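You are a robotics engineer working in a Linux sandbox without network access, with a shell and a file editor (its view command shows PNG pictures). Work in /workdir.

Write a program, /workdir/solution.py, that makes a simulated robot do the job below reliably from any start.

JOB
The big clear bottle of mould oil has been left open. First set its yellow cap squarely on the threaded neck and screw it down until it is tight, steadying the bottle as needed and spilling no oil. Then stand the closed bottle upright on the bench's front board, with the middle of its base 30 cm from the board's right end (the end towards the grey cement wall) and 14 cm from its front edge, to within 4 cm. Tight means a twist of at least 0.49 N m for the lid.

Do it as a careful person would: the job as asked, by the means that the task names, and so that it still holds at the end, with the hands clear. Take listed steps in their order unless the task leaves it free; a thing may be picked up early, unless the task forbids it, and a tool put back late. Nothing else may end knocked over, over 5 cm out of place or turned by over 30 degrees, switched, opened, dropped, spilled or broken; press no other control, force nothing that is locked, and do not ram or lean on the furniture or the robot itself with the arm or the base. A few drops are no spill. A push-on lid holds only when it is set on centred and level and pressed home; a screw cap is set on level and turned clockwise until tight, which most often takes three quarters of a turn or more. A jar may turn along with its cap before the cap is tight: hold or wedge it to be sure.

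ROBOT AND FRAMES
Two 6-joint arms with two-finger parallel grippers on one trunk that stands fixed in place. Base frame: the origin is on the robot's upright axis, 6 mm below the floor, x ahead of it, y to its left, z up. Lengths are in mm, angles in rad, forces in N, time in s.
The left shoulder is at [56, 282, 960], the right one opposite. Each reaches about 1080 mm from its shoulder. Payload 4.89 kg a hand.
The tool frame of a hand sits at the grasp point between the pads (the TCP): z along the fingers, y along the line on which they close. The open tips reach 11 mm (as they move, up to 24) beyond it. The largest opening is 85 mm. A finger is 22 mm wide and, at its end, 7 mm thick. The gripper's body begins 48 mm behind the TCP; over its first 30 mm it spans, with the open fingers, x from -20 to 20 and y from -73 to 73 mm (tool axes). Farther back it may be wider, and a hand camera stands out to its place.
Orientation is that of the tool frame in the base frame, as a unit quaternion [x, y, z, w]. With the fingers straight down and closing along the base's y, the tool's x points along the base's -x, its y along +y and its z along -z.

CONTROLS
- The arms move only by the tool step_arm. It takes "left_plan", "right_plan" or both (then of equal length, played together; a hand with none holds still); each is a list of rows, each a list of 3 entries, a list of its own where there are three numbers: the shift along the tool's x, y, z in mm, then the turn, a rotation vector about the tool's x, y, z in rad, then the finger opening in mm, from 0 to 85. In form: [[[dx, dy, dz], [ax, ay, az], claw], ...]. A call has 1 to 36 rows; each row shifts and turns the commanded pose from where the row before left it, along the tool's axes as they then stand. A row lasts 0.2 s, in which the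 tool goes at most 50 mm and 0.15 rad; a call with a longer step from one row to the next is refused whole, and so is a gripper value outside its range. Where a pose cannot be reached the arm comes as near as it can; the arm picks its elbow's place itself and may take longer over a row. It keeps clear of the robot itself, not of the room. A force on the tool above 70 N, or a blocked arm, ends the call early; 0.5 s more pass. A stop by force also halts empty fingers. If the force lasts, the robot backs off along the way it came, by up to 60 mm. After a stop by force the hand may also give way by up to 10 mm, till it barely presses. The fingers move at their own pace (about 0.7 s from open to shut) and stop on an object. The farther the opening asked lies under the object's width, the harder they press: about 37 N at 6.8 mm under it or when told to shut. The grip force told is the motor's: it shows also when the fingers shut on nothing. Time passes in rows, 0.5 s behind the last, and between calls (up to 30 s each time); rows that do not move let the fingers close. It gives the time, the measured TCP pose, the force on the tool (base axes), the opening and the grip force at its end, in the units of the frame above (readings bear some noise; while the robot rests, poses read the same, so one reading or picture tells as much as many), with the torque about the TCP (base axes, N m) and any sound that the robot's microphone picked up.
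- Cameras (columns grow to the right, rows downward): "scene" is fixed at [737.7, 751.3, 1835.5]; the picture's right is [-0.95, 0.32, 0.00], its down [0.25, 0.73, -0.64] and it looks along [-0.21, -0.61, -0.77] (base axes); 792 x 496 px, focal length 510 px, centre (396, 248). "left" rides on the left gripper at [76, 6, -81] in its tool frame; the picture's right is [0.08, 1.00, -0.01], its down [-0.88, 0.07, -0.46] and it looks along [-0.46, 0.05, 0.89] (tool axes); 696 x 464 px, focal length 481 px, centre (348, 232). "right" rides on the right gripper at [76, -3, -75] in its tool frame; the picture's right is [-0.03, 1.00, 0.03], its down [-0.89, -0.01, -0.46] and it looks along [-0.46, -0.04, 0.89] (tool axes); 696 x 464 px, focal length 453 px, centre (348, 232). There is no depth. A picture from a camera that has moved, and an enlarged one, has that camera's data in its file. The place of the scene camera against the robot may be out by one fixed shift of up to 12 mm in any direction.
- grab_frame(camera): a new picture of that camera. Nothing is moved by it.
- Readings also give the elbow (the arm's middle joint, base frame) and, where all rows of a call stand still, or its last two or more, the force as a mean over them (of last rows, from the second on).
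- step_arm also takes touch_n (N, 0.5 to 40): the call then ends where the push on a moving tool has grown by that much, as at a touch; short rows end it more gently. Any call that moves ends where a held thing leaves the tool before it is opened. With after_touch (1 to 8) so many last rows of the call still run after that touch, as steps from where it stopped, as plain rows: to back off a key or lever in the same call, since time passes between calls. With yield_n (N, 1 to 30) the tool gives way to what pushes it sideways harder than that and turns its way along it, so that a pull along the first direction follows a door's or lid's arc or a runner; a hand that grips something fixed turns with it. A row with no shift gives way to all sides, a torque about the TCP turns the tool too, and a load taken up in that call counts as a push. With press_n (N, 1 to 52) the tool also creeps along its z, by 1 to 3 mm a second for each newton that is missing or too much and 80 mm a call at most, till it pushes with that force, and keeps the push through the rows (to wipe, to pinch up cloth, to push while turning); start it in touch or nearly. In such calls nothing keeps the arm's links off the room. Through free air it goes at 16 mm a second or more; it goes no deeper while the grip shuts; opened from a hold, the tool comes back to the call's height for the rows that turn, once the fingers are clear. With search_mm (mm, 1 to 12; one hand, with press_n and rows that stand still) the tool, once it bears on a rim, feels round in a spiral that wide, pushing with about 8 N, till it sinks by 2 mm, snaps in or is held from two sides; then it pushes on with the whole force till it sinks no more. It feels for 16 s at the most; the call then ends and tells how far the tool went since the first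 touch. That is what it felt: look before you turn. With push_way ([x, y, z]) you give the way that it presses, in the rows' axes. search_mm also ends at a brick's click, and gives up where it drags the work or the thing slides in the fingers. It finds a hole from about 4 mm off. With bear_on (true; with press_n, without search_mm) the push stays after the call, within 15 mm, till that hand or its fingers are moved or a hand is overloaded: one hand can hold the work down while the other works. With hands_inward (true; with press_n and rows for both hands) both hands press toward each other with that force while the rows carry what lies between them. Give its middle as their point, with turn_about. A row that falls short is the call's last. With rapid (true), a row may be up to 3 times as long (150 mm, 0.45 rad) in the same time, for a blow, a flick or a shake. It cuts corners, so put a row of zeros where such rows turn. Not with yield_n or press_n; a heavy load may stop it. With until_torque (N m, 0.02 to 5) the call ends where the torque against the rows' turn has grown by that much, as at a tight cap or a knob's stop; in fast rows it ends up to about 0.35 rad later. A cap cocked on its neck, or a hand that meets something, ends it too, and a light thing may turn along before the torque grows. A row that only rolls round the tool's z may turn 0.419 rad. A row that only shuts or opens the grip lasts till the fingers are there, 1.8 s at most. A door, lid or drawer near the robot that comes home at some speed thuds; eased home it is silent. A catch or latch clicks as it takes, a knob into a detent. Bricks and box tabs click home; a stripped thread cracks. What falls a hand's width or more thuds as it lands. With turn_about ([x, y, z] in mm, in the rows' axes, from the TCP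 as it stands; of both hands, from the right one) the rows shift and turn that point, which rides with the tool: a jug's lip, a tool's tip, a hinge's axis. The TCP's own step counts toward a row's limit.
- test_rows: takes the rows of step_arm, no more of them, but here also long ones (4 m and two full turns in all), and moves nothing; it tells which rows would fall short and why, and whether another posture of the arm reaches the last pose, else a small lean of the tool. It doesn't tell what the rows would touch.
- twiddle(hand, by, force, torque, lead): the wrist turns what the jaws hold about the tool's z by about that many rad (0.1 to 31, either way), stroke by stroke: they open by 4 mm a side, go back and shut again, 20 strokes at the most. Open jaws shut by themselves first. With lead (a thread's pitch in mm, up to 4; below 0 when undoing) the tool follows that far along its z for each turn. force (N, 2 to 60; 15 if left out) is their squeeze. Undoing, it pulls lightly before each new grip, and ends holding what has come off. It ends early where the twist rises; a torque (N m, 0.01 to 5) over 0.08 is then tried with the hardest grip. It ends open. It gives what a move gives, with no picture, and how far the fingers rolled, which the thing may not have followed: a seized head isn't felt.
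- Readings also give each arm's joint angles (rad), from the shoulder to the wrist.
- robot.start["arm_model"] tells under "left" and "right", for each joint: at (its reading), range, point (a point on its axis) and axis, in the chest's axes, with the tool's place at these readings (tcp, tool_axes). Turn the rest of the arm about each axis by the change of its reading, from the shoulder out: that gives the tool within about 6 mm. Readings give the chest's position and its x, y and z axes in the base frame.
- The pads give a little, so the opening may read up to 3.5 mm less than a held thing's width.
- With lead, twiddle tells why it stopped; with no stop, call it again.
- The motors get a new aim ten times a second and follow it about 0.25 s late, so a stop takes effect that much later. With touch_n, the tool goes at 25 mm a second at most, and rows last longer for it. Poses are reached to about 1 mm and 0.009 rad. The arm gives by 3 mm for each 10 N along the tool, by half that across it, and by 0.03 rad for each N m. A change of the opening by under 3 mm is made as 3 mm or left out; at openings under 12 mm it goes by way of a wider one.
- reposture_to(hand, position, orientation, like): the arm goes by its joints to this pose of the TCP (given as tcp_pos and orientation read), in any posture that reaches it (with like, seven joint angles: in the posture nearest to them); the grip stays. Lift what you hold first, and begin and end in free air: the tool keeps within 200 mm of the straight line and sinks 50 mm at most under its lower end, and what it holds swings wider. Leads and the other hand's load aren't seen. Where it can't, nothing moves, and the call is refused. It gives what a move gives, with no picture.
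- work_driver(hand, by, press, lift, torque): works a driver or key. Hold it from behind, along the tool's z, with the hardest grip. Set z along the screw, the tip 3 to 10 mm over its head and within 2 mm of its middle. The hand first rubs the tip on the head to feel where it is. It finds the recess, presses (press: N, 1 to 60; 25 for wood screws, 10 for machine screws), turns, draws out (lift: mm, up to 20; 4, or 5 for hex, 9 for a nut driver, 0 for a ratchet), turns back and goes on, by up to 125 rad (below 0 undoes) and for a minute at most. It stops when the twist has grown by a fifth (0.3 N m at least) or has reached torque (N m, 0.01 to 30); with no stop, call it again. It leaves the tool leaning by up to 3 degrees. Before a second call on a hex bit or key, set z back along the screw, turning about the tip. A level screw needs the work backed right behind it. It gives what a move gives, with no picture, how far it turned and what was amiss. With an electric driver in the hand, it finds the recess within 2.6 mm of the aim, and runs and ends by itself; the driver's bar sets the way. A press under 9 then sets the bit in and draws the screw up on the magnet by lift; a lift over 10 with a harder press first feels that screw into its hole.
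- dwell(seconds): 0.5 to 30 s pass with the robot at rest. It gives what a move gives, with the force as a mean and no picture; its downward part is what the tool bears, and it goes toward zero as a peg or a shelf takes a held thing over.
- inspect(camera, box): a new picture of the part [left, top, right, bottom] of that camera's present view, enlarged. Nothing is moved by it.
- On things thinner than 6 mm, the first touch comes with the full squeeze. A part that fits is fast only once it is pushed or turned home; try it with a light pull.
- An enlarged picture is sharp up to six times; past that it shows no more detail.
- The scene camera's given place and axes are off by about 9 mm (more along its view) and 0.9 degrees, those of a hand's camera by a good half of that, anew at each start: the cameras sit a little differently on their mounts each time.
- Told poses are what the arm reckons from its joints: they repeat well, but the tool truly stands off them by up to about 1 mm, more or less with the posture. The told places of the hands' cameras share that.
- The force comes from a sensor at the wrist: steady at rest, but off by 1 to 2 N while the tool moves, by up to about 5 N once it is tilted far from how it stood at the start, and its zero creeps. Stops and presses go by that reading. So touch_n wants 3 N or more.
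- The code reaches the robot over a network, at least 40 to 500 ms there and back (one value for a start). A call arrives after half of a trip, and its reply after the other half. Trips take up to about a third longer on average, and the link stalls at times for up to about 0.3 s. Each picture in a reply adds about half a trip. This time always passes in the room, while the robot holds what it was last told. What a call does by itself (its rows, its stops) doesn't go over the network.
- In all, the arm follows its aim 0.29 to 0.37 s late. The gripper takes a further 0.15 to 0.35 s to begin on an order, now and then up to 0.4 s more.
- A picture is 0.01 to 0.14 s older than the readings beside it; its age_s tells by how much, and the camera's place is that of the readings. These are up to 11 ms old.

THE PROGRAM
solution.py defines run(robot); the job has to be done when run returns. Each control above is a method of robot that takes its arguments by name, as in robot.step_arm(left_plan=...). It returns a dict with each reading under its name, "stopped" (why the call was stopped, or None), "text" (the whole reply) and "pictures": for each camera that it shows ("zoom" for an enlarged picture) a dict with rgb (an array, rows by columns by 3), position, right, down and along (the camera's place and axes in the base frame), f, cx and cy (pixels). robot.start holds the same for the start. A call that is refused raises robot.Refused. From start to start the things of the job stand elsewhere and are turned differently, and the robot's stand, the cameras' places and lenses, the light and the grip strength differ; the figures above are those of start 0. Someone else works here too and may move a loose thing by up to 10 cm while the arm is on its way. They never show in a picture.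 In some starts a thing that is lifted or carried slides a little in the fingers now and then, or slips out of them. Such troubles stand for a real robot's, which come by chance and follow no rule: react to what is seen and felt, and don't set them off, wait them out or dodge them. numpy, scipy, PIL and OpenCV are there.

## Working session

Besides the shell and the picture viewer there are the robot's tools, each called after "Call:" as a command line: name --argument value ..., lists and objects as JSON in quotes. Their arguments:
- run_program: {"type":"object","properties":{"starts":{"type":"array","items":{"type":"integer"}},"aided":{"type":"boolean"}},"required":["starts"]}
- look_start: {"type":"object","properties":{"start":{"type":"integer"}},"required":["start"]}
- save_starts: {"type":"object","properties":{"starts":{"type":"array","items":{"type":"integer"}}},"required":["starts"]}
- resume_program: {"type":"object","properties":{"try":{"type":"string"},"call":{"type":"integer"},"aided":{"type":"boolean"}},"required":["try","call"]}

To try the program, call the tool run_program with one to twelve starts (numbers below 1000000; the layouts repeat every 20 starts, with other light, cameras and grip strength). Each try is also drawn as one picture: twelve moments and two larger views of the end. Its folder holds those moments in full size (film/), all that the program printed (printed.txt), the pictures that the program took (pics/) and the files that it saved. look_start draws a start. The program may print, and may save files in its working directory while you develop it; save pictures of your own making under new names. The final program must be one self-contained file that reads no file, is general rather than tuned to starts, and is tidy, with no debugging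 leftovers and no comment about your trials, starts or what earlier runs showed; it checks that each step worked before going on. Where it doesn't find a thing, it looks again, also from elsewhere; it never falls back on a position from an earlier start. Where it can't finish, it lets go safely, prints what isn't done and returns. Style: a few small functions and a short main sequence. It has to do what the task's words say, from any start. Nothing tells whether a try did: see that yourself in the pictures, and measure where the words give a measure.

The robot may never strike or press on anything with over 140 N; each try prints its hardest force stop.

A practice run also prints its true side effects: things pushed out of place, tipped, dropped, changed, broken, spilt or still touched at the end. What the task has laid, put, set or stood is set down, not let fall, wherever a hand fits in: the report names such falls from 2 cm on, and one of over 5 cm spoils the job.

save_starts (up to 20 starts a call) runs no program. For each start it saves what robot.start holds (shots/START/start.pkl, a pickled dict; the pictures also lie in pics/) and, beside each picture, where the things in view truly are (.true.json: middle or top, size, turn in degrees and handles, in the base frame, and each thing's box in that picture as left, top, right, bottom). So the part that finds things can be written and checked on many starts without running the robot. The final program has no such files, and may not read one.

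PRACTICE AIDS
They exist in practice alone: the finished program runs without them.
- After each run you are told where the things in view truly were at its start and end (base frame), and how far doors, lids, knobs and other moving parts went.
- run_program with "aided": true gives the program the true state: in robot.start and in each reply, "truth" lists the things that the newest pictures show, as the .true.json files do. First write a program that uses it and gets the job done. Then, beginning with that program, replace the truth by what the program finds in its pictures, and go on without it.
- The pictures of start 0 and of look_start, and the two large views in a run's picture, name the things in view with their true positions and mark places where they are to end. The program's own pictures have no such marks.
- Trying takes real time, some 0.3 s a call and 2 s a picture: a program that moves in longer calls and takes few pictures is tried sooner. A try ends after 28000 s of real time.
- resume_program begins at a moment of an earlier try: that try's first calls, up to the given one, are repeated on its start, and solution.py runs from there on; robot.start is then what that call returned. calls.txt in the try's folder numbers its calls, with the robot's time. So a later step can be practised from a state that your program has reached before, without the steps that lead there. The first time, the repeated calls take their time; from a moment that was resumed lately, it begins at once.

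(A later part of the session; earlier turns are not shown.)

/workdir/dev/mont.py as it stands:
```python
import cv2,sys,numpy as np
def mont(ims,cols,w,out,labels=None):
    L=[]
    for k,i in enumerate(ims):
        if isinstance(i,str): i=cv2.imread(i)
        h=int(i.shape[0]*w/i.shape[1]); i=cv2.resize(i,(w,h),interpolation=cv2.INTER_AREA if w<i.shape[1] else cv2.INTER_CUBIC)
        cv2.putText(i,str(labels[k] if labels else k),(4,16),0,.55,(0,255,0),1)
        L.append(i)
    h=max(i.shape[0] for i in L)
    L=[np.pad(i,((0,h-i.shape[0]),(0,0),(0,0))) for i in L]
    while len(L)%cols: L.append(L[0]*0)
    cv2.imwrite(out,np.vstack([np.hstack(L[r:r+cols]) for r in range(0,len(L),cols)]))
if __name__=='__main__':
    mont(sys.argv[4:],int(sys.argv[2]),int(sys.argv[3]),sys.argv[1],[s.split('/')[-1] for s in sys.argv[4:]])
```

View /workdir/dev/m_scene.png

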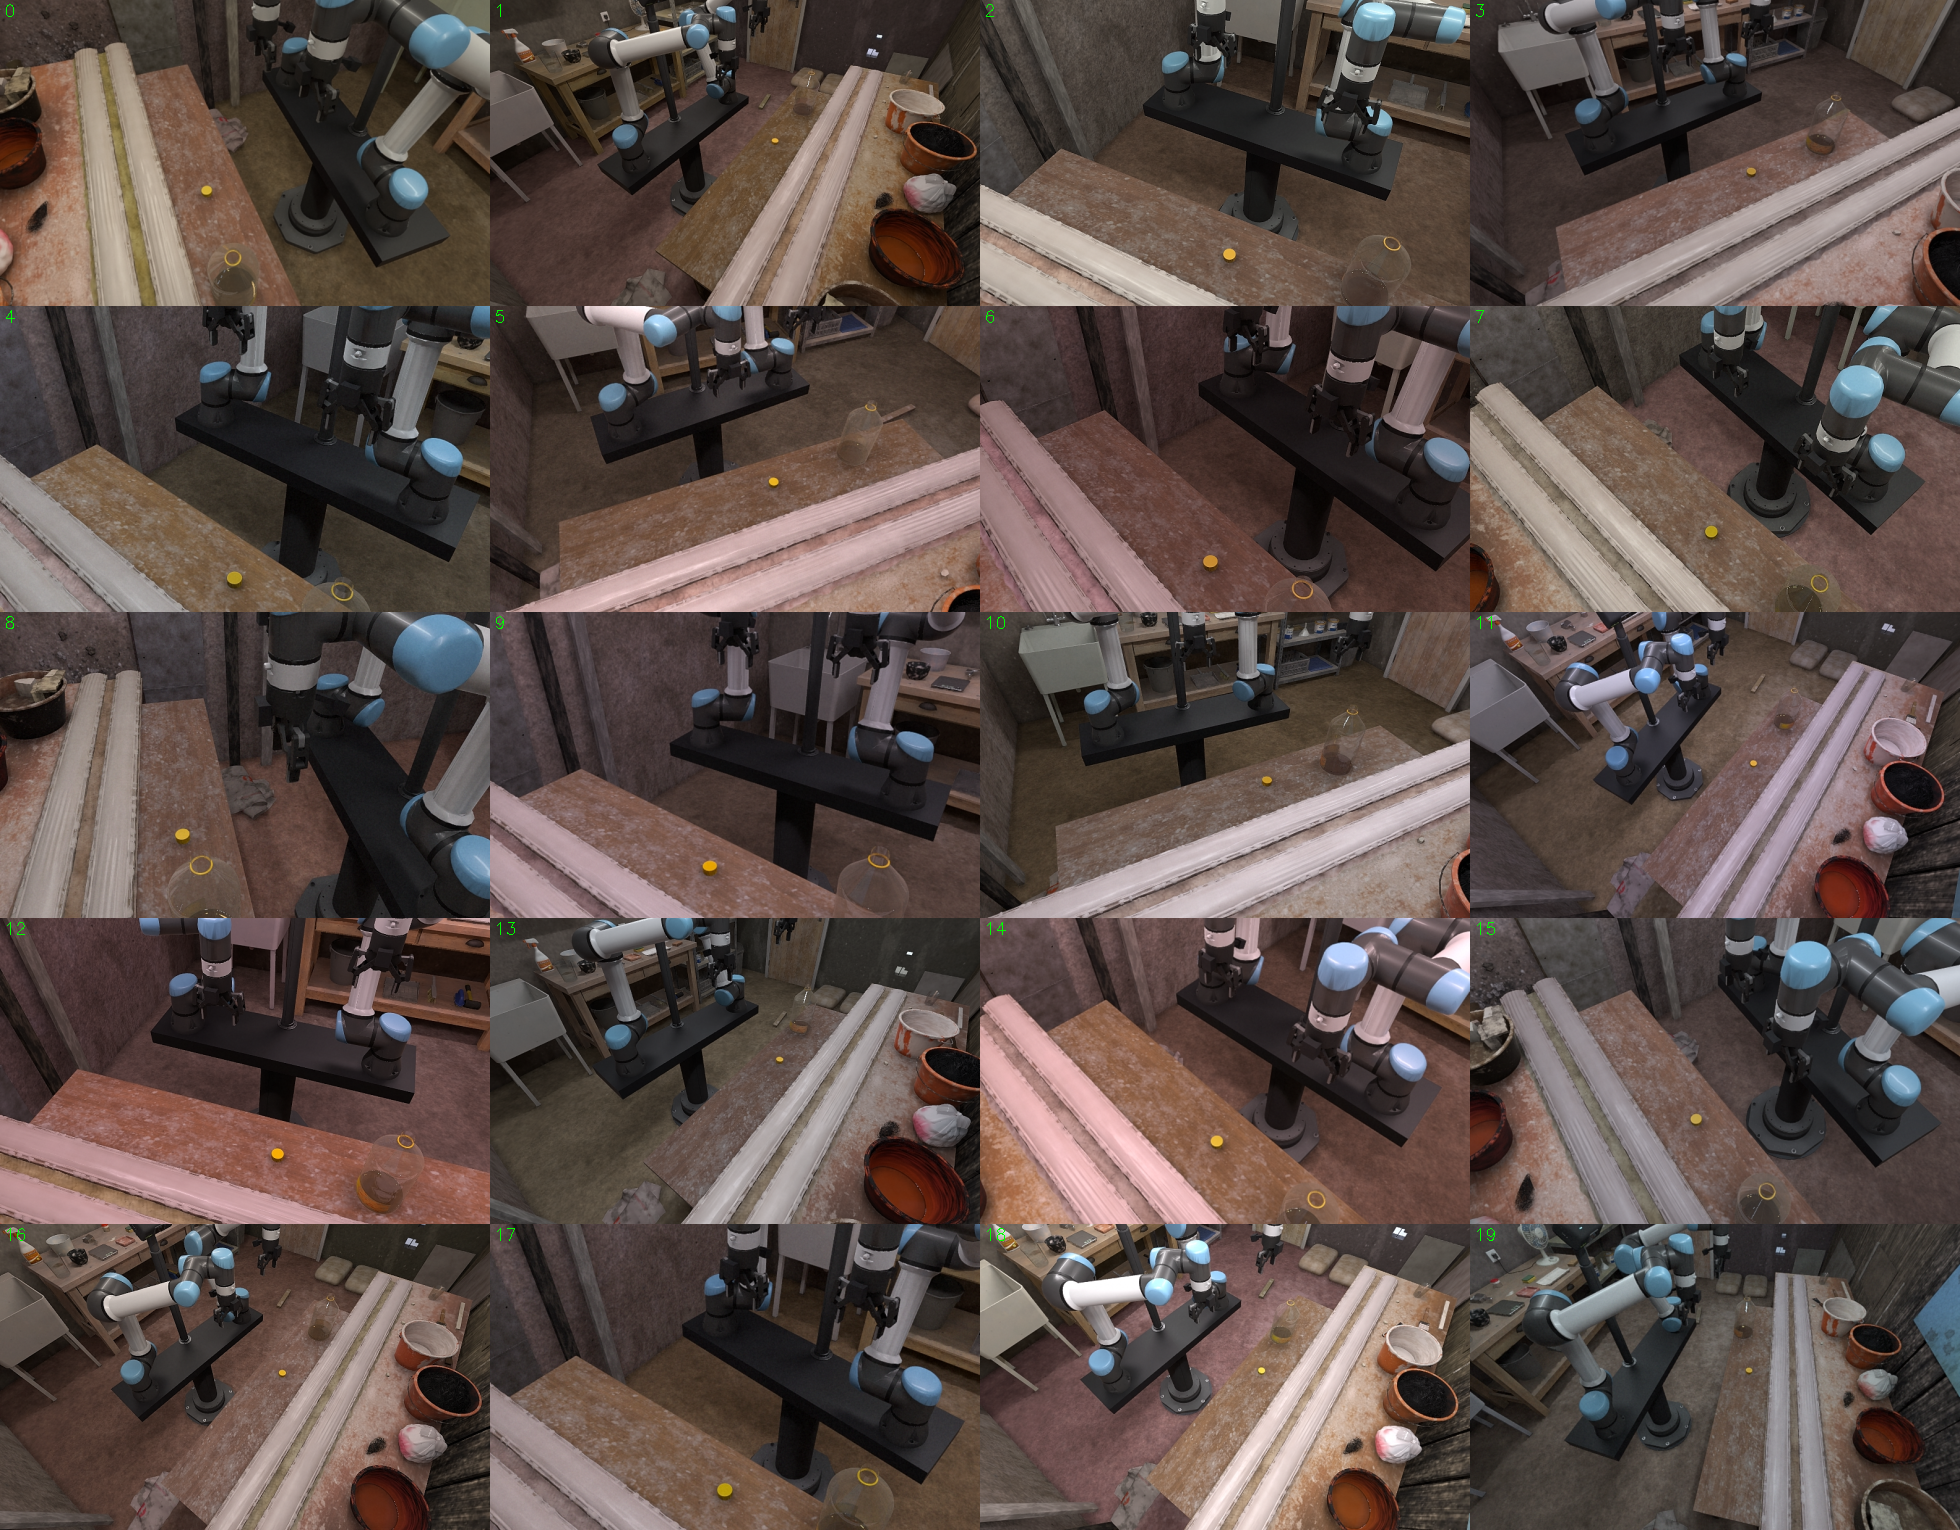

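View /workdir/dev/m_left.png

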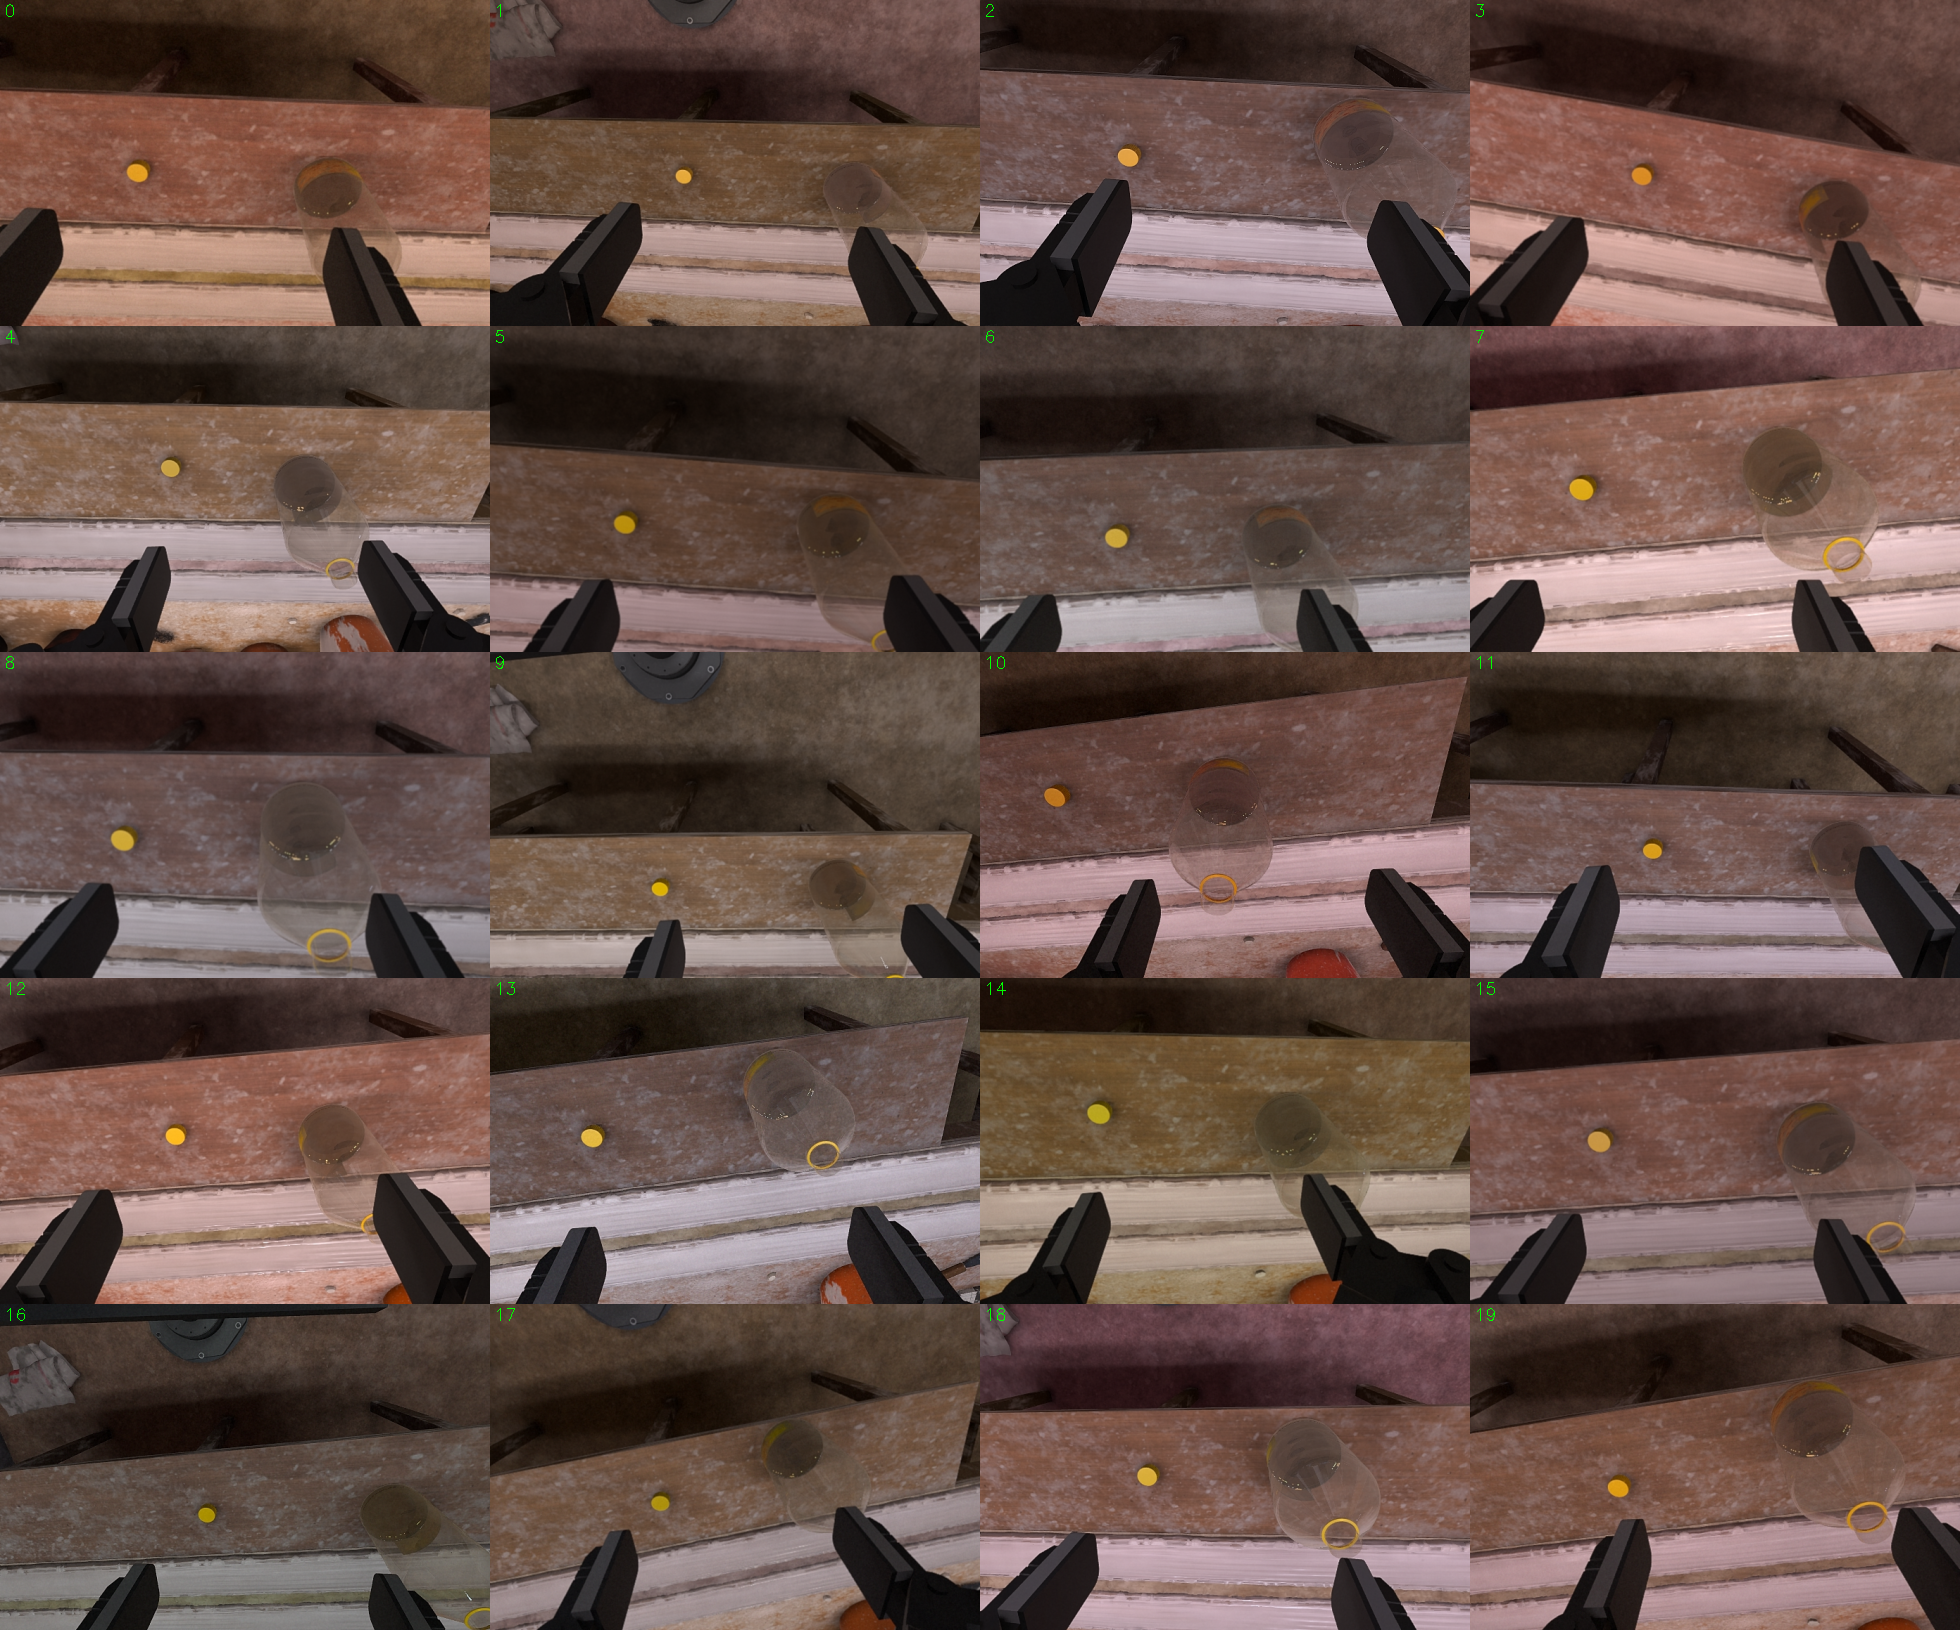

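View /workdir/dev/m_right.png

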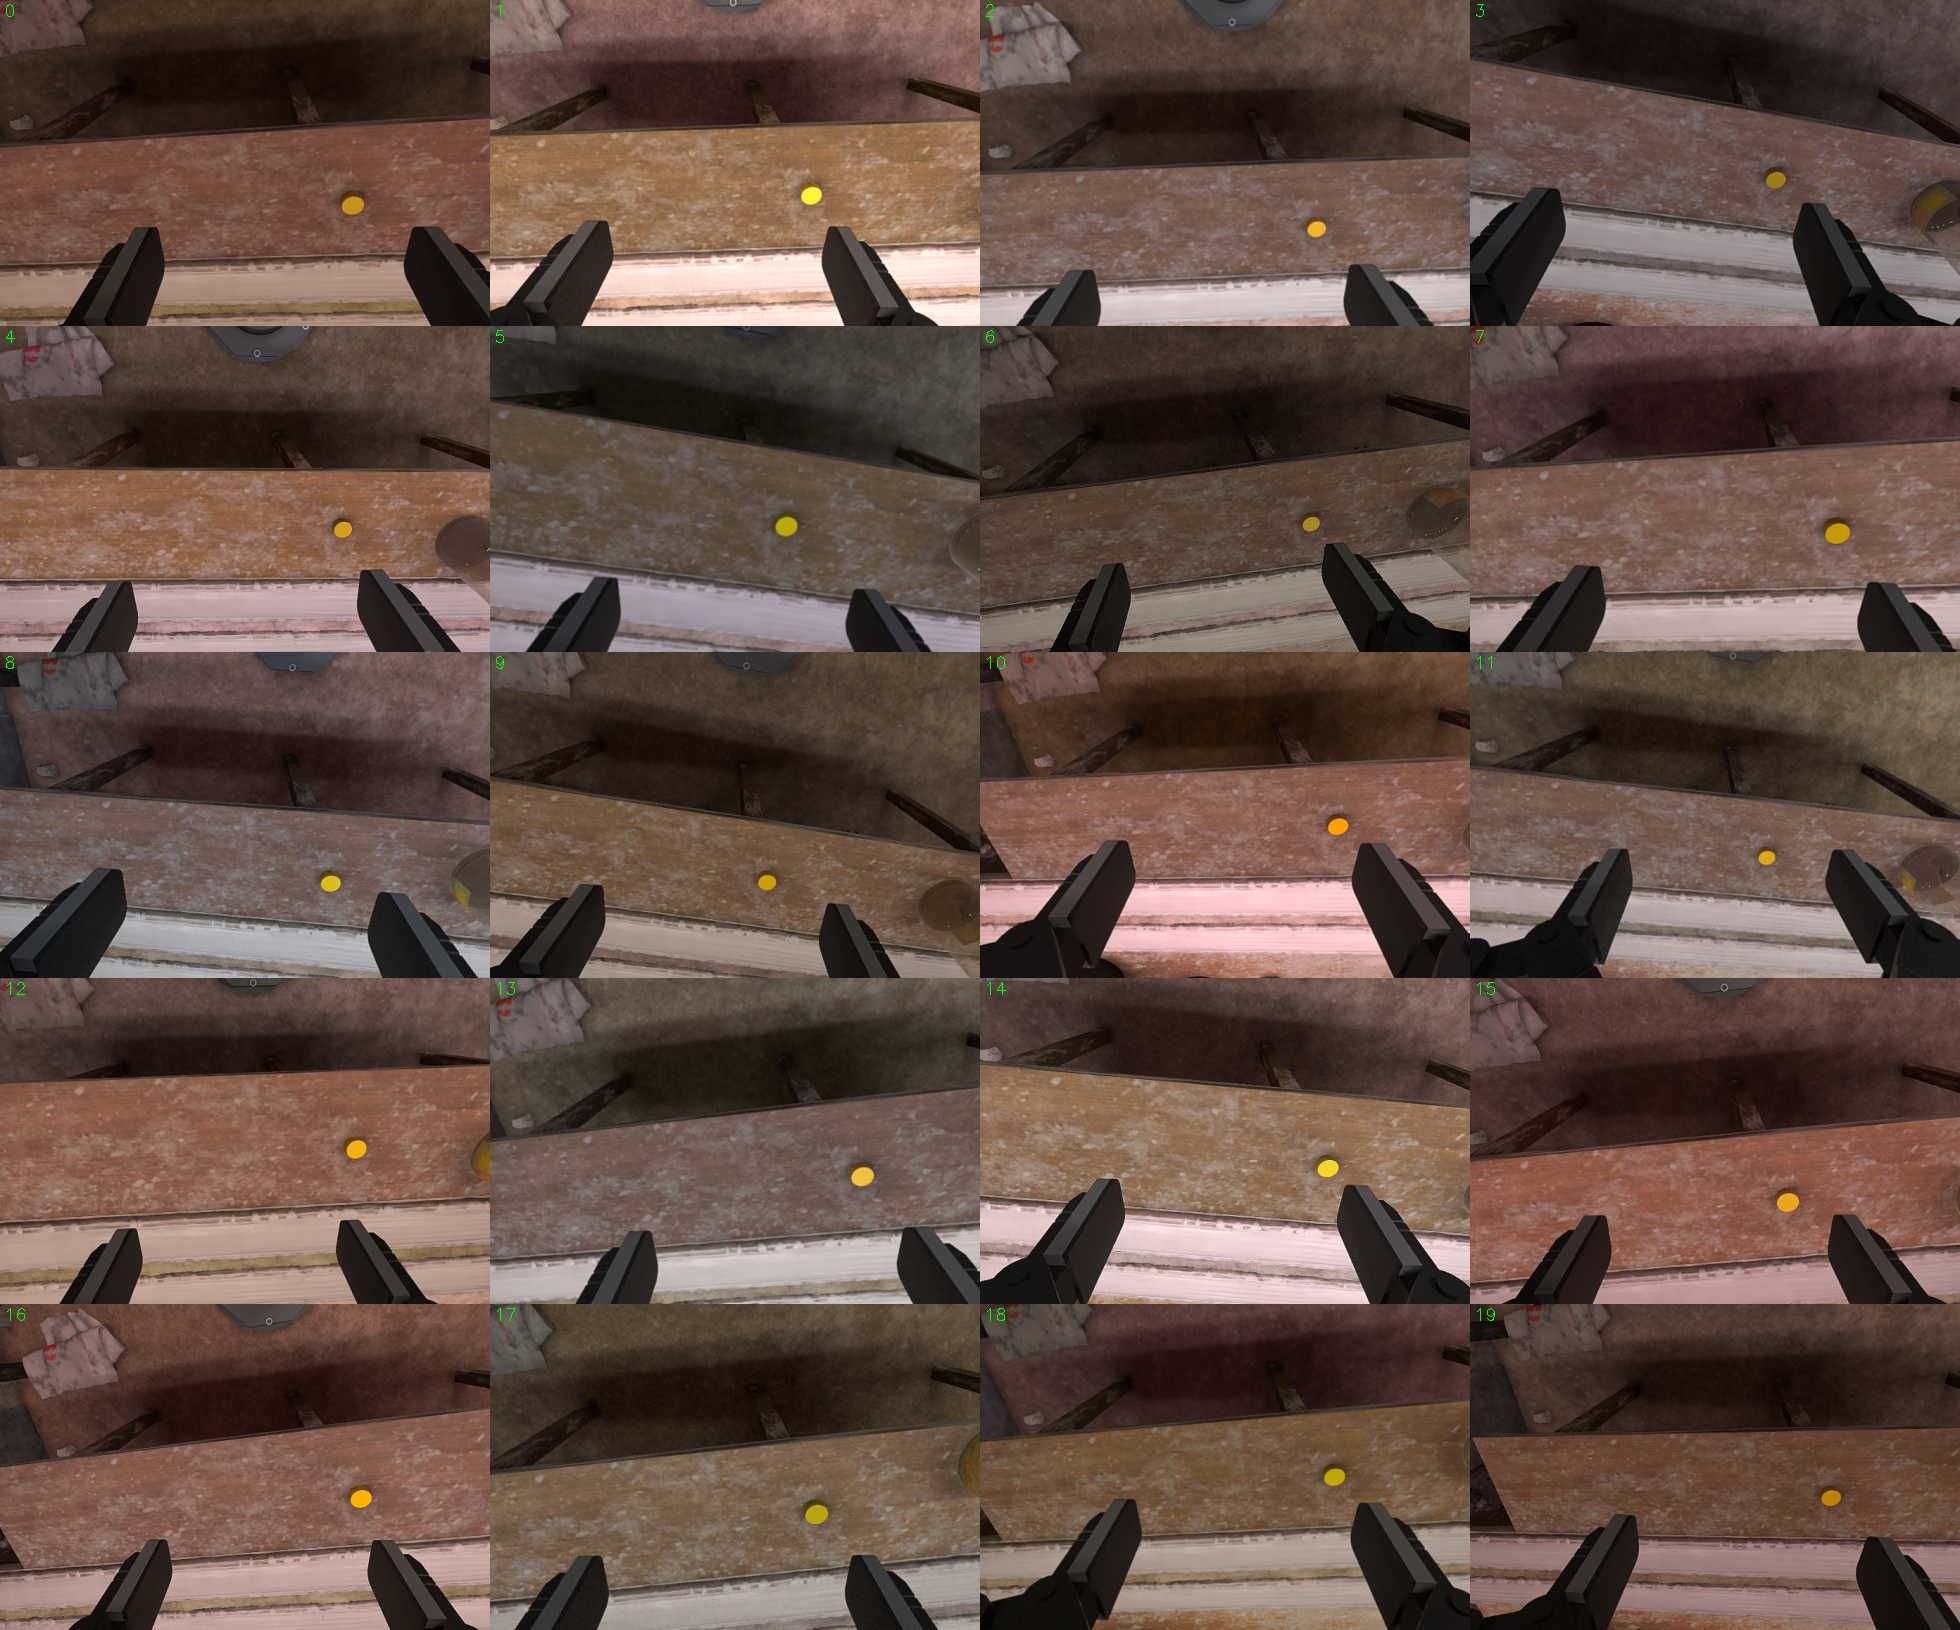

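Call:
look_start --start 5

```text
clock: 0.0
left_tcp_pos: [395.7, 261.8, 1274.1]
left_orientation: [-0.001, 1.0, 0.0, 0.0]
left_ft_force: [0.0, 0.0, 0.0]
left_ft_torque: [0.0, 0.0, 0.0]
left_grip_width: 85.1
left_finger_force: 0.1
left_joint angles: [0.072, -0.279, 0.0, 1.464, 1.185, 1.571, 0.073]
left_elbow: [-56.9, 420.9, 1368.9]
right_tcp_pos: [469.4, -67.4, 1193.3]
right_orientation: [0.0, 1.0, 0.0, 0.0]
right_ft_force: [0.0, 0.0, 0.0]
right_ft_torque: [0.0, 0.0, 0.0]
right_grip_width: 85.1
right_finger_force: 0.0
right_joint angles: [0.461, 0.082, 0.0, 1.356, 1.44, 1.571, 0.461]
right_elbow: [88.1, -398.0, 1384.0]
chest position: [-0.1, -0.1, 960.1]
chest axes: [[1.0, 0.0002, 0.0], [-0.0002, 1.0, 0.0], [0.0, 0.0, 1.0]]
pictures: runs/002_start5/pics/000_scene.png, runs/002_start5/pics/000_right.png, runs/002_start5/pics/000_left.png
```

Call:
look_start --start 16

```text
clock: 0.0
left_tcp_pos: [342.3, 328.8, 1326.0]
left_orientation: [0.001, 1.0, 0.001, 0.001]
left_ft_force: [0.0, 0.0, 0.0]
left_ft_torque: [0.0, 0.0, 0.0]
left_grip_width: 85.0
left_finger_force: 0.0
left_joint angles: [-0.155, -0.393, 0.0, 1.382, 0.99, 1.573, -0.157]
left_elbow: [-99.9, 388.0, 1352.9]
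right_tcp_pos: [387.7, -10.4, 1260.2]
right_orientation: [0.0, 1.0, 0.0, 0.0]
right_ft_force: [0.0, 0.0, 0.0]
right_ft_torque: [0.0, 0.0, 0.0]
right_grip_width: 85.0
right_finger_force: 0.0
right_joint angles: [0.639, 0.079, 0.0, 1.183, 1.264, 1.573, 0.639]
right_elbow: [82.9, -394.1, 1384.0]
chest position: [0.0, 0.2, 960.1]
chest axes: [[1.0, -0.0002, 0.0], [0.0002, 1.0, 0.0], [0.0, 0.0, 1.0]]
pictures: runs/003_start16/pics/000_scene.png, runs/003_start16/pics/000_right.png, runs/003_start16/pics/000_left.png
```

```bash
cd /workdir; grep -l lid shots/*/pics/*.true.json; cat > dev/lib0.py <<'E'
import numpy as np, cv2, pickle, json
from scipy.spatial.transform import Rotation as Rot

DOWN = Rot.from_quat([0, 1, 0, 0])
def yawed(a): return Rot.from_rotvec([0, 0, a]) * DOWN
def axes(z, x):
    z = np.array(z, float); z /= np.linalg.norm(z)
    x = np.array(x, float); x -= z * (x @ z); x /= np.linalg.norm(x)
    return Rot.from_matrix(np.c_[x, np.cross(z, x), z])

class Rig:
    def __init__(s, robot):
        s.robot = robot; s.last = robot.start; s.n = 0
        s.claw = {h: (85. if robot.start[h+'_grip_width']>80 else 0.) for h in ('left', 'right')}
    def call(s, name, **k):
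        r = getattr(s.robot, name)(**k); s.n += 1
        if 'left_tcp_pos' in r: s.last = r
        return r
    def pose(s, h):
        return np.array(s.last[h + '_tcp_pos']), Rot.from_quat(s.last[h + '_orientation'])
    def rows(s, h, p, R=None, claw=None, step=40, turn=.13, n=None):
        p0, R0 = s.pose(h); R = R0 if R is None else R
        if claw is not None: s.claw[h] = claw
        d = np.array(p) - p0; w = (R0.inv() * R).as_rotvec()
        n = n or max(1, int(np.ceil(max(np.linalg.norm(d) / step, np.linalg.norm(w) / turn))))
        return [[(R0 * Rot.from_rotvec(w * i / n)).inv().apply(d / n).tolist(), (w / n).tolist(), s.claw[h]] for i in range(n)]
    def move(s, h, p, R=None, claw=None, step=40, **k):
        r = s.call('step_arm', **{h + '_plan': s.rows(h, p, R, claw, step)}, **k)
        s.show(h, 'move->%s' % np.round(p, 1)); return r
    def show(s, h, t=''):
        r = s.last
        print(s.n, t, h, r['clock'], r[h + '_tcp_pos'], r[h + '_orientation'], 'F', r[h + '_ft_force'], 'T', r[h + '_ft_torque'], 'w', r[h + '_grip_width'], r[h + '_finger_force'], 'q', r[h+'_joint angles'], r['stopped'])
E
cat dev/lib0.py > solution.py; cat >> solution.py <<'E'
def run(robot):
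    g = Rig(robot)
    print(robot.start['truth'])
    b = [t for t in robot.start['truth'] if t['name'] == 'oil bottle'][0] if isinstance(robot.start['truth'], list) else [t for t in robot.start['truth']['things'] if t['name'] == 'oil bottle'][0]
    c = np.array(b['centre']); top = b['foot_top_z'][1]
    N = np.array([c[0], c[1], top])
    r = g.move('left', N + [0, 0, 130], DOWN)
    print(r['text']); print(r.keys(), r['pictures'].keys()); print(r['truth'])
    r = g.move('left', N + [0, 0, 50], DOWN)
    r = g.call('inspect', camera='left', box=[248, 132, 448, 332]); print(r['text'], r.keys(), {k: (v if k != 'rgb' else v.shape) for k, v in r['pictures']['zoom'].items()})
    r = g.call('grab_frame', camera='scene'); print(r['text'], r.keys())
    g.move('left', [400, 450, 1300], DOWN)
    g.move('right', [500, -600, 1150], DOWN)
    g.move('right', [500, 100, 1200], DOWN)
    R = axes([0, 1, 0], [0, 0, 1])
    print(g.call('test_rows', right_plan=g.rows('right', N + [0, -200, -30], R))['text'])
    g.move('right', N + [0, -220, -60], R)
    g.move('right', N + [0, -120, -40], R)
    r = g.call('inspect', camera='right', box=[228, 250, 468, 450])
    print(r['truth'])
E
```

```text
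shots/5/pics/000_left.true.json
shots/5/pics/000_right.true.json
shots/5/pics/000_scene.true.json
```

Call:
run_program --starts '[0]' --aided true

```text
start 0: the program ran to its end; ended at 22 s after 11 calls; force stops 0; side effects: none; picture: runs/004_start0/film.png
truly, at the start (base frame, mm): oil bottle middle [658.0, 486.0, 954.0], turned -85.0 degrees; right of the front board top [666.0, -445.0, 806.0], turned -88.0 degrees
truly, at the end (base frame, mm): oil bottle middle [658.0, 486.0, 954.0], turned -85.0 degrees; right of the front board top [666.0, -445.0, 806.0], turned -88.0 degrees; lid middle [648.0, 113.0, 817.0], turned -87.0 degrees; front cornice mould middle [839.0, 217.0, 822.0], turned -88.0 degrees; back cornice mould middle [999.0, 224.0, 822.0], turned -88.0 degrees
aw': -85.0, 'tilt': 0, 'foot_top_z': [806.0, 1102.0]}, {'name': 'right of the front board', 'top': [666.0, -445.0, 806.0], 'size': [400.0, 240.0], 'yaw': -88.0}]
2 move->[ 658.  486. 1152.] left 4.1 [657.9, 486.5, 1151.8] [0.0, 1.0, 0.0, 0.0] F [-0.4, 0.8, 1.2] T [-0.11, -0.04, 0.01] w 85.2 0.1 q [-0.335, 0.225, 0.0, 1.295, 1.52, 1.571, -0.335] None
2.32 times; it has an f, cx and cy of its own dict_keys(['stopped', 'text', '2.32 times; it has an f, cx and cy of its own', 'truth', 'pictures']) {'position': array([ 580.8,  493.6, 1232.8]), 'right': array([-0.0832,  0.9965,  0.0092]), 'down': array([0.8832, 0.0695, 0.4637]), 'along': array([ 0.4614,  0.0467, -0.886 ]), 'f': 1116.5, 'cx': 348.0, 'cy': 232.0, 'age_s': 0.033, 'rgb': (464, 696, 3)}
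taken dict_keys(['stopped', 'text', 'taken', 'truth', 'pictures'])
5 move->[ 400  450 1300] left 7.3 [399.8, 449.1, 1299.7] [0.0, 1.0, 0.0, 0.002] F [-0.4, 0.5, 0.2] T [-0.03, -0.06, -0.01] w 85.2 0.2 q [-0.49, -0.326, 0.0, 1.422, 1.1, 1.569, -0.49] None
6 move->[ 500 -600 1150] right 11.2 [499.3, -600.8, 1150.4] [-0.001, 1.0, 0.002, 0.0] F [-0.6, -0.1, 0.4] T [0.02, -0.08, -0.01] w 85.2 0.1 q [-0.679, -0.084, 0.0, 1.632, 1.545, 1.567, -0.681] None
7 move->[ 500  100 1200] right 15.7 [502.2, 99.5, 1197.2] [0.003, 1.0, -0.003, 0.0] F [-0.1, -0.6, 0.6] T [0.07, -0.03, 0.0] w 85.2 0.0 q [0.67, 0.468, 0.0, 0.845, 1.307, 1.576, 0.677] None
every row is in reach
9 move->[ 658.  266. 1042.] right 20.2 [658.5, 266.4, 1042.9] [0.5, 0.514, 0.496, -0.49] F [-3.1, -5.2, -0.7] T [0.14, 0.02, -0.36] w 85.2 0.0 q [0.457, 1.134, 0.0, 0.941, 3.58, 0.45, 3.061] None
10 move->[ 658.  366. 1062.] right 21.3 [657.9, 278.1, 1045.2] [0.5, 0.514, 0.496, -0.489] F [-3.3, -5.0, -1.8] T [0.26, 0.0, -0.41] w 85.2 0.1 q [0.471, 1.15, 0.0, 0.901, 3.562, 0.464, 3.067] None
[{'name': 'oil bottle', 'centre': [658.0, 486.0, 954.0], 'size': [135.0, 135.0, 295.0], 'yaw': -85.0, 'tilt': 0, 'foot_top_z': [806.0, 1102.0]}, {'name': 'right of the front board', 'top': [666.0, -445.0, 806.0], 'size': [400.0, 240.0], 'yaw': -88.0}, {'name': 'lid', 'centre': [648.0, 113.0, 817.0], 'size': [39.0, 39.0, 20.0], 'yaw': -87.0, 'tilt': 0, 'foot_top_z': [806.0, 827.0]}, {'name': 'front cornice mould', 'centre': [839.0, 217.0, 822.0], 'size': [2440.0, 117.0, 32.0], 'yaw': -88.0, 'tilt': 0, 'foot_top_z': [806.0, 838.0]}, {'name': 'back cornice mould', 'centre': [999.0, 224.0, 822.0], 'size': [2440.0, 117.0, 32.0], 'yaw': -88.0, 'tilt': 0, 'foot_top_z': [806.0, 838.0]}]
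```

```bash
cd /workdir; ls -R runs/004_start0; cat runs/004_start0/printed.txt | head -40; cat runs/004_start0/calls.txt | cut -c1-400; python3 dev/mont.py dev/a.png 3 650 runs/004_start0/pics/*.png
```

```text
runs/004_start0:
calls.txt
film
film.png
pics
printed.txt
solution.py

runs/004_start0/film:
00_0s.png
01_0s.png
02_5s.png
03_5s.png
04_5s.png
05_11s.png
06_11s.png
07_20s.png
08_20s.png
09_20s.png
10_22s.png
11_22s.png

runs/004_start0/pics:
000_left.json
000_left.png
000_right.json
000_right.png
000_scene.json
000_scene.png
003_zoom.json
003_zoom.png
004_scene.json
004_scene.png
013_zoom.json
013_zoom.png
[{'name': 'oil bottle', 'centre': [658.0, 486.0, 954.0], 'size': [135.0, 135.0, 295.0], 'yaw': -85.0, 'tilt': 0, 'foot_top_z': [806.0, 1102.0]}, {'name': 'right of the front board', 'top': [666.0, -445.0, 806.0], 'size': [400.0, 240.0], 'yaw': -88.0}]
1 move->[ 658.  486. 1232.] left 2.6 [658.2, 485.9, 1232.8] [0.0, 1.0, -0.001, 0.0] F [-1.4, 0.1, 0.5] T [-0.01, -0.2, 0.0] w 85.2 0.0 q [-0.335, 0.26, 0.0, 1.044, 1.3, 1.569, -0.335] None
clock: 2.6
left_tcp_pos: [658.2, 485.9, 1232.8]
left_orientation: [0.0, 1.0, -0.001, 0.0]
left_ft_force: [-1.4, 0.1, 0.5]
left_ft_torque: [-0.01, -0.2, 0.0]
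left_grip_width: 85.2
left_finger_force: 0.0
left_joint angles: [-0.335, 0.26, 0.0, 1.044, 1.3, 1.569, -0.335]
left_elbow: [165.0, 449.0, 1371.1]
right_tcp_pos: [385.2, -41.4, 1238.0]
right_orientation: [-0.001, 1.0, 0.0, -0.001]
right_ft_force: [-0.5, -0.1, 1.1]
right_ft_torque: [0.03, -0.05, 0.0]
right_grip_width: 85.2
right_finger_force: 0.1
right_joint angles: [0.588, 0.002, 0.0, 1.325, 1.325, 1.569, 0.586]
right_elbow: [56.9, -413.9, 1385.0]
left joints allow a turn about the tool's z of: [2.618, -3.316]
chest position: [0.2, -0.0, 960.1]
chest axes: [[1.0, 0.0, 0.0001], [0.0, 1.0, 0.0001], [-0.0001, -0.0001, 1.0]]
dict_keys(['stopped', 'text', 'clock', 'left_tcp_pos', 'left_orientation', 'left_ft_force', 'left_ft_torque', 'left_grip_width', 'left_finger_force', 'left_joint angles', 'left_elbow', 'right_tcp_pos', 'right_orientation', 'right_ft_force', 'right_ft_torque', 'right_grip_width', 'right_finger_force', 'right_joint angles', 'right_elbow', "left joints allow a turn about the tool's z of", 'chest position', 'chest axes', 'truth', 'pictures']) dict_keys([])
[{'name': 'oil bottle', 'centre': [658.0, 486.0, 954.0], 'size': [135.0, 135.0, 295.0], 'yaw': -85.0, 'tilt': 0, 'foot_top_z': [806.0, 1102.0]}, {'name': 'right of the front board', 'top': [666.0, -445.0, 806.0], 'size': [400.0, 240.0], 'yaw': -88.0}]
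2 move->[ 658.  486. 1152.] left 4.1 [657.9, 486.5, 1151.8] [0.0, 1.0, 0.0, 0.0] F [-0.4, 0.8, 1.2] T [-0.11, -0.04, 0.01] w 85.2 0.1 q [-0.335, 0.225, 0.0, 1.295, 1.52, 1.571, -0.335] None
2.32 times; it has an f, cx and cy of its own dict_keys(['stopped', 'text', '2.32 times; it has an f, cx and cy of its own', 'truth', 'pictures']) {'position': array([ 580.8,  493.6, 1232.8]), 'right': array([-0.0832,  0.9965,  0.0092]), 'down': array([0.8832, 0.0695, 0.4637]), 'along': array([ 0.4614,  0.0467, -0.886 ]), 'f': 1116.5, 'cx': 348.0, 'cy': 232.0, 'age_s': 0.033, 'rgb': (464, 696, 3)}
taken dict_keys(['stopped', 'text', 'taken', 'truth', 'pictures'])
5 move->[ 400  450 1300] left 7.3 [399.8, 449.1, 1299.7] [0.0, 1.0, 0.0, 0.002] F [-0.4, 0.5, 0.2] T [-0.03, -0.06, -0.01] w 85.2 0.2 q [-0.49, -0.326, 0.0, 1.422, 1.1, 1.569, -0.49] None
6 move->[ 500 -600 1150] right 11.2 [499.3, -600.8, 1150.4] [-0.001, 1.0, 0.002, 0.0] F [-0.6, -0.1, 0.4] T [0.02, -0.08, -0.01] w 85.2 0.1 q [-0.679, -0.084, 0.0, 1.632, 1.545, 1.567, -0.681] None
7 move->[ 500  100 1200] right 15.7 [502.2, 99.5, 1197.2] [0.003, 1.0, -0.003, 0.0] F [-0.1, -0.6, 0.6] T [0.07, -0.03, 0.0] w 85.2 0.0 q [0.67, 0.468, 0.0, 0.845, 1.307, 1.576, 0.677] None
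every row is in reach
9 move->[ 658.  266. 1042.] right 20.2 [658.5, 266.4, 1042.9] [0.5, 0.514, 0.496, -0.49] F [-3.1, -5.2, -0.7] T [0.14, 0.02, -0.36] w 85.2 0.0 q [0.457, 1.134, 0.0, 0.941, 3.58, 0.45, 3.061] None
10 move->[ 658.  366. 1062.] right 21.3 [657.9, 278.1, 1045.2] [0.5, 0.514, 0.496, -0.489] F [-3.3, -5.0, -1.8] T [0.26, 0.0, -0.41] w 85.2 0.1 q [0.471, 1.15, 0.0, 0.901, 3.562, 0.464, 3.067] None
[{'name': 'oil bottle', 'centre': [658.0, 486.0, 954.0], 'size': [135.0, 135.0, 295.0], 'yaw': -85.0, 'tilt': 0, 'foot_top_z': [806.0, 1102.0]}, {'name': 'right of the front board', 'top': [666.0, -445.0, 806.0], 'size': [400.0, 240.0], 'yaw': -88.0}, {'name': 'lid', 'centre': [648.0, 113.0, 817.0], 'size': [39.0, 39.0, 20.0], 'yaw': -87.0, 'tilt': 0, 'foot_top_z': [806.0, 827.0]}, {'name': 'front cornice mould', 'centre': [839.0, 217.0, 822.0], 'size': [2440.0, 117.0, 32.0], 'yaw': -88.0, 'tilt': 0, 'foot_top_z': [806.0, 838.0]}, {'name': 'back cornice mould', 'centre': [999.0, 224.0, 822.0], 'size': [2440.0, 117.0, 32.0], 'yaw': -88.0, 'tilt': 0, 'foot_top_z': [806.0, 838.0]}]
1 2.6 s step_arm
2 4.1 s step_arm
3 4.3 s inspect
4 4.7 s grab_frame
5 7.3 s step_arm
6 11.2 s step_arm
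7 15.7 s step_arm
8 15.9 s test_rows
9 20.2 s step_arm
10 21.3 s step_arm
11 21.6 s inspect
```

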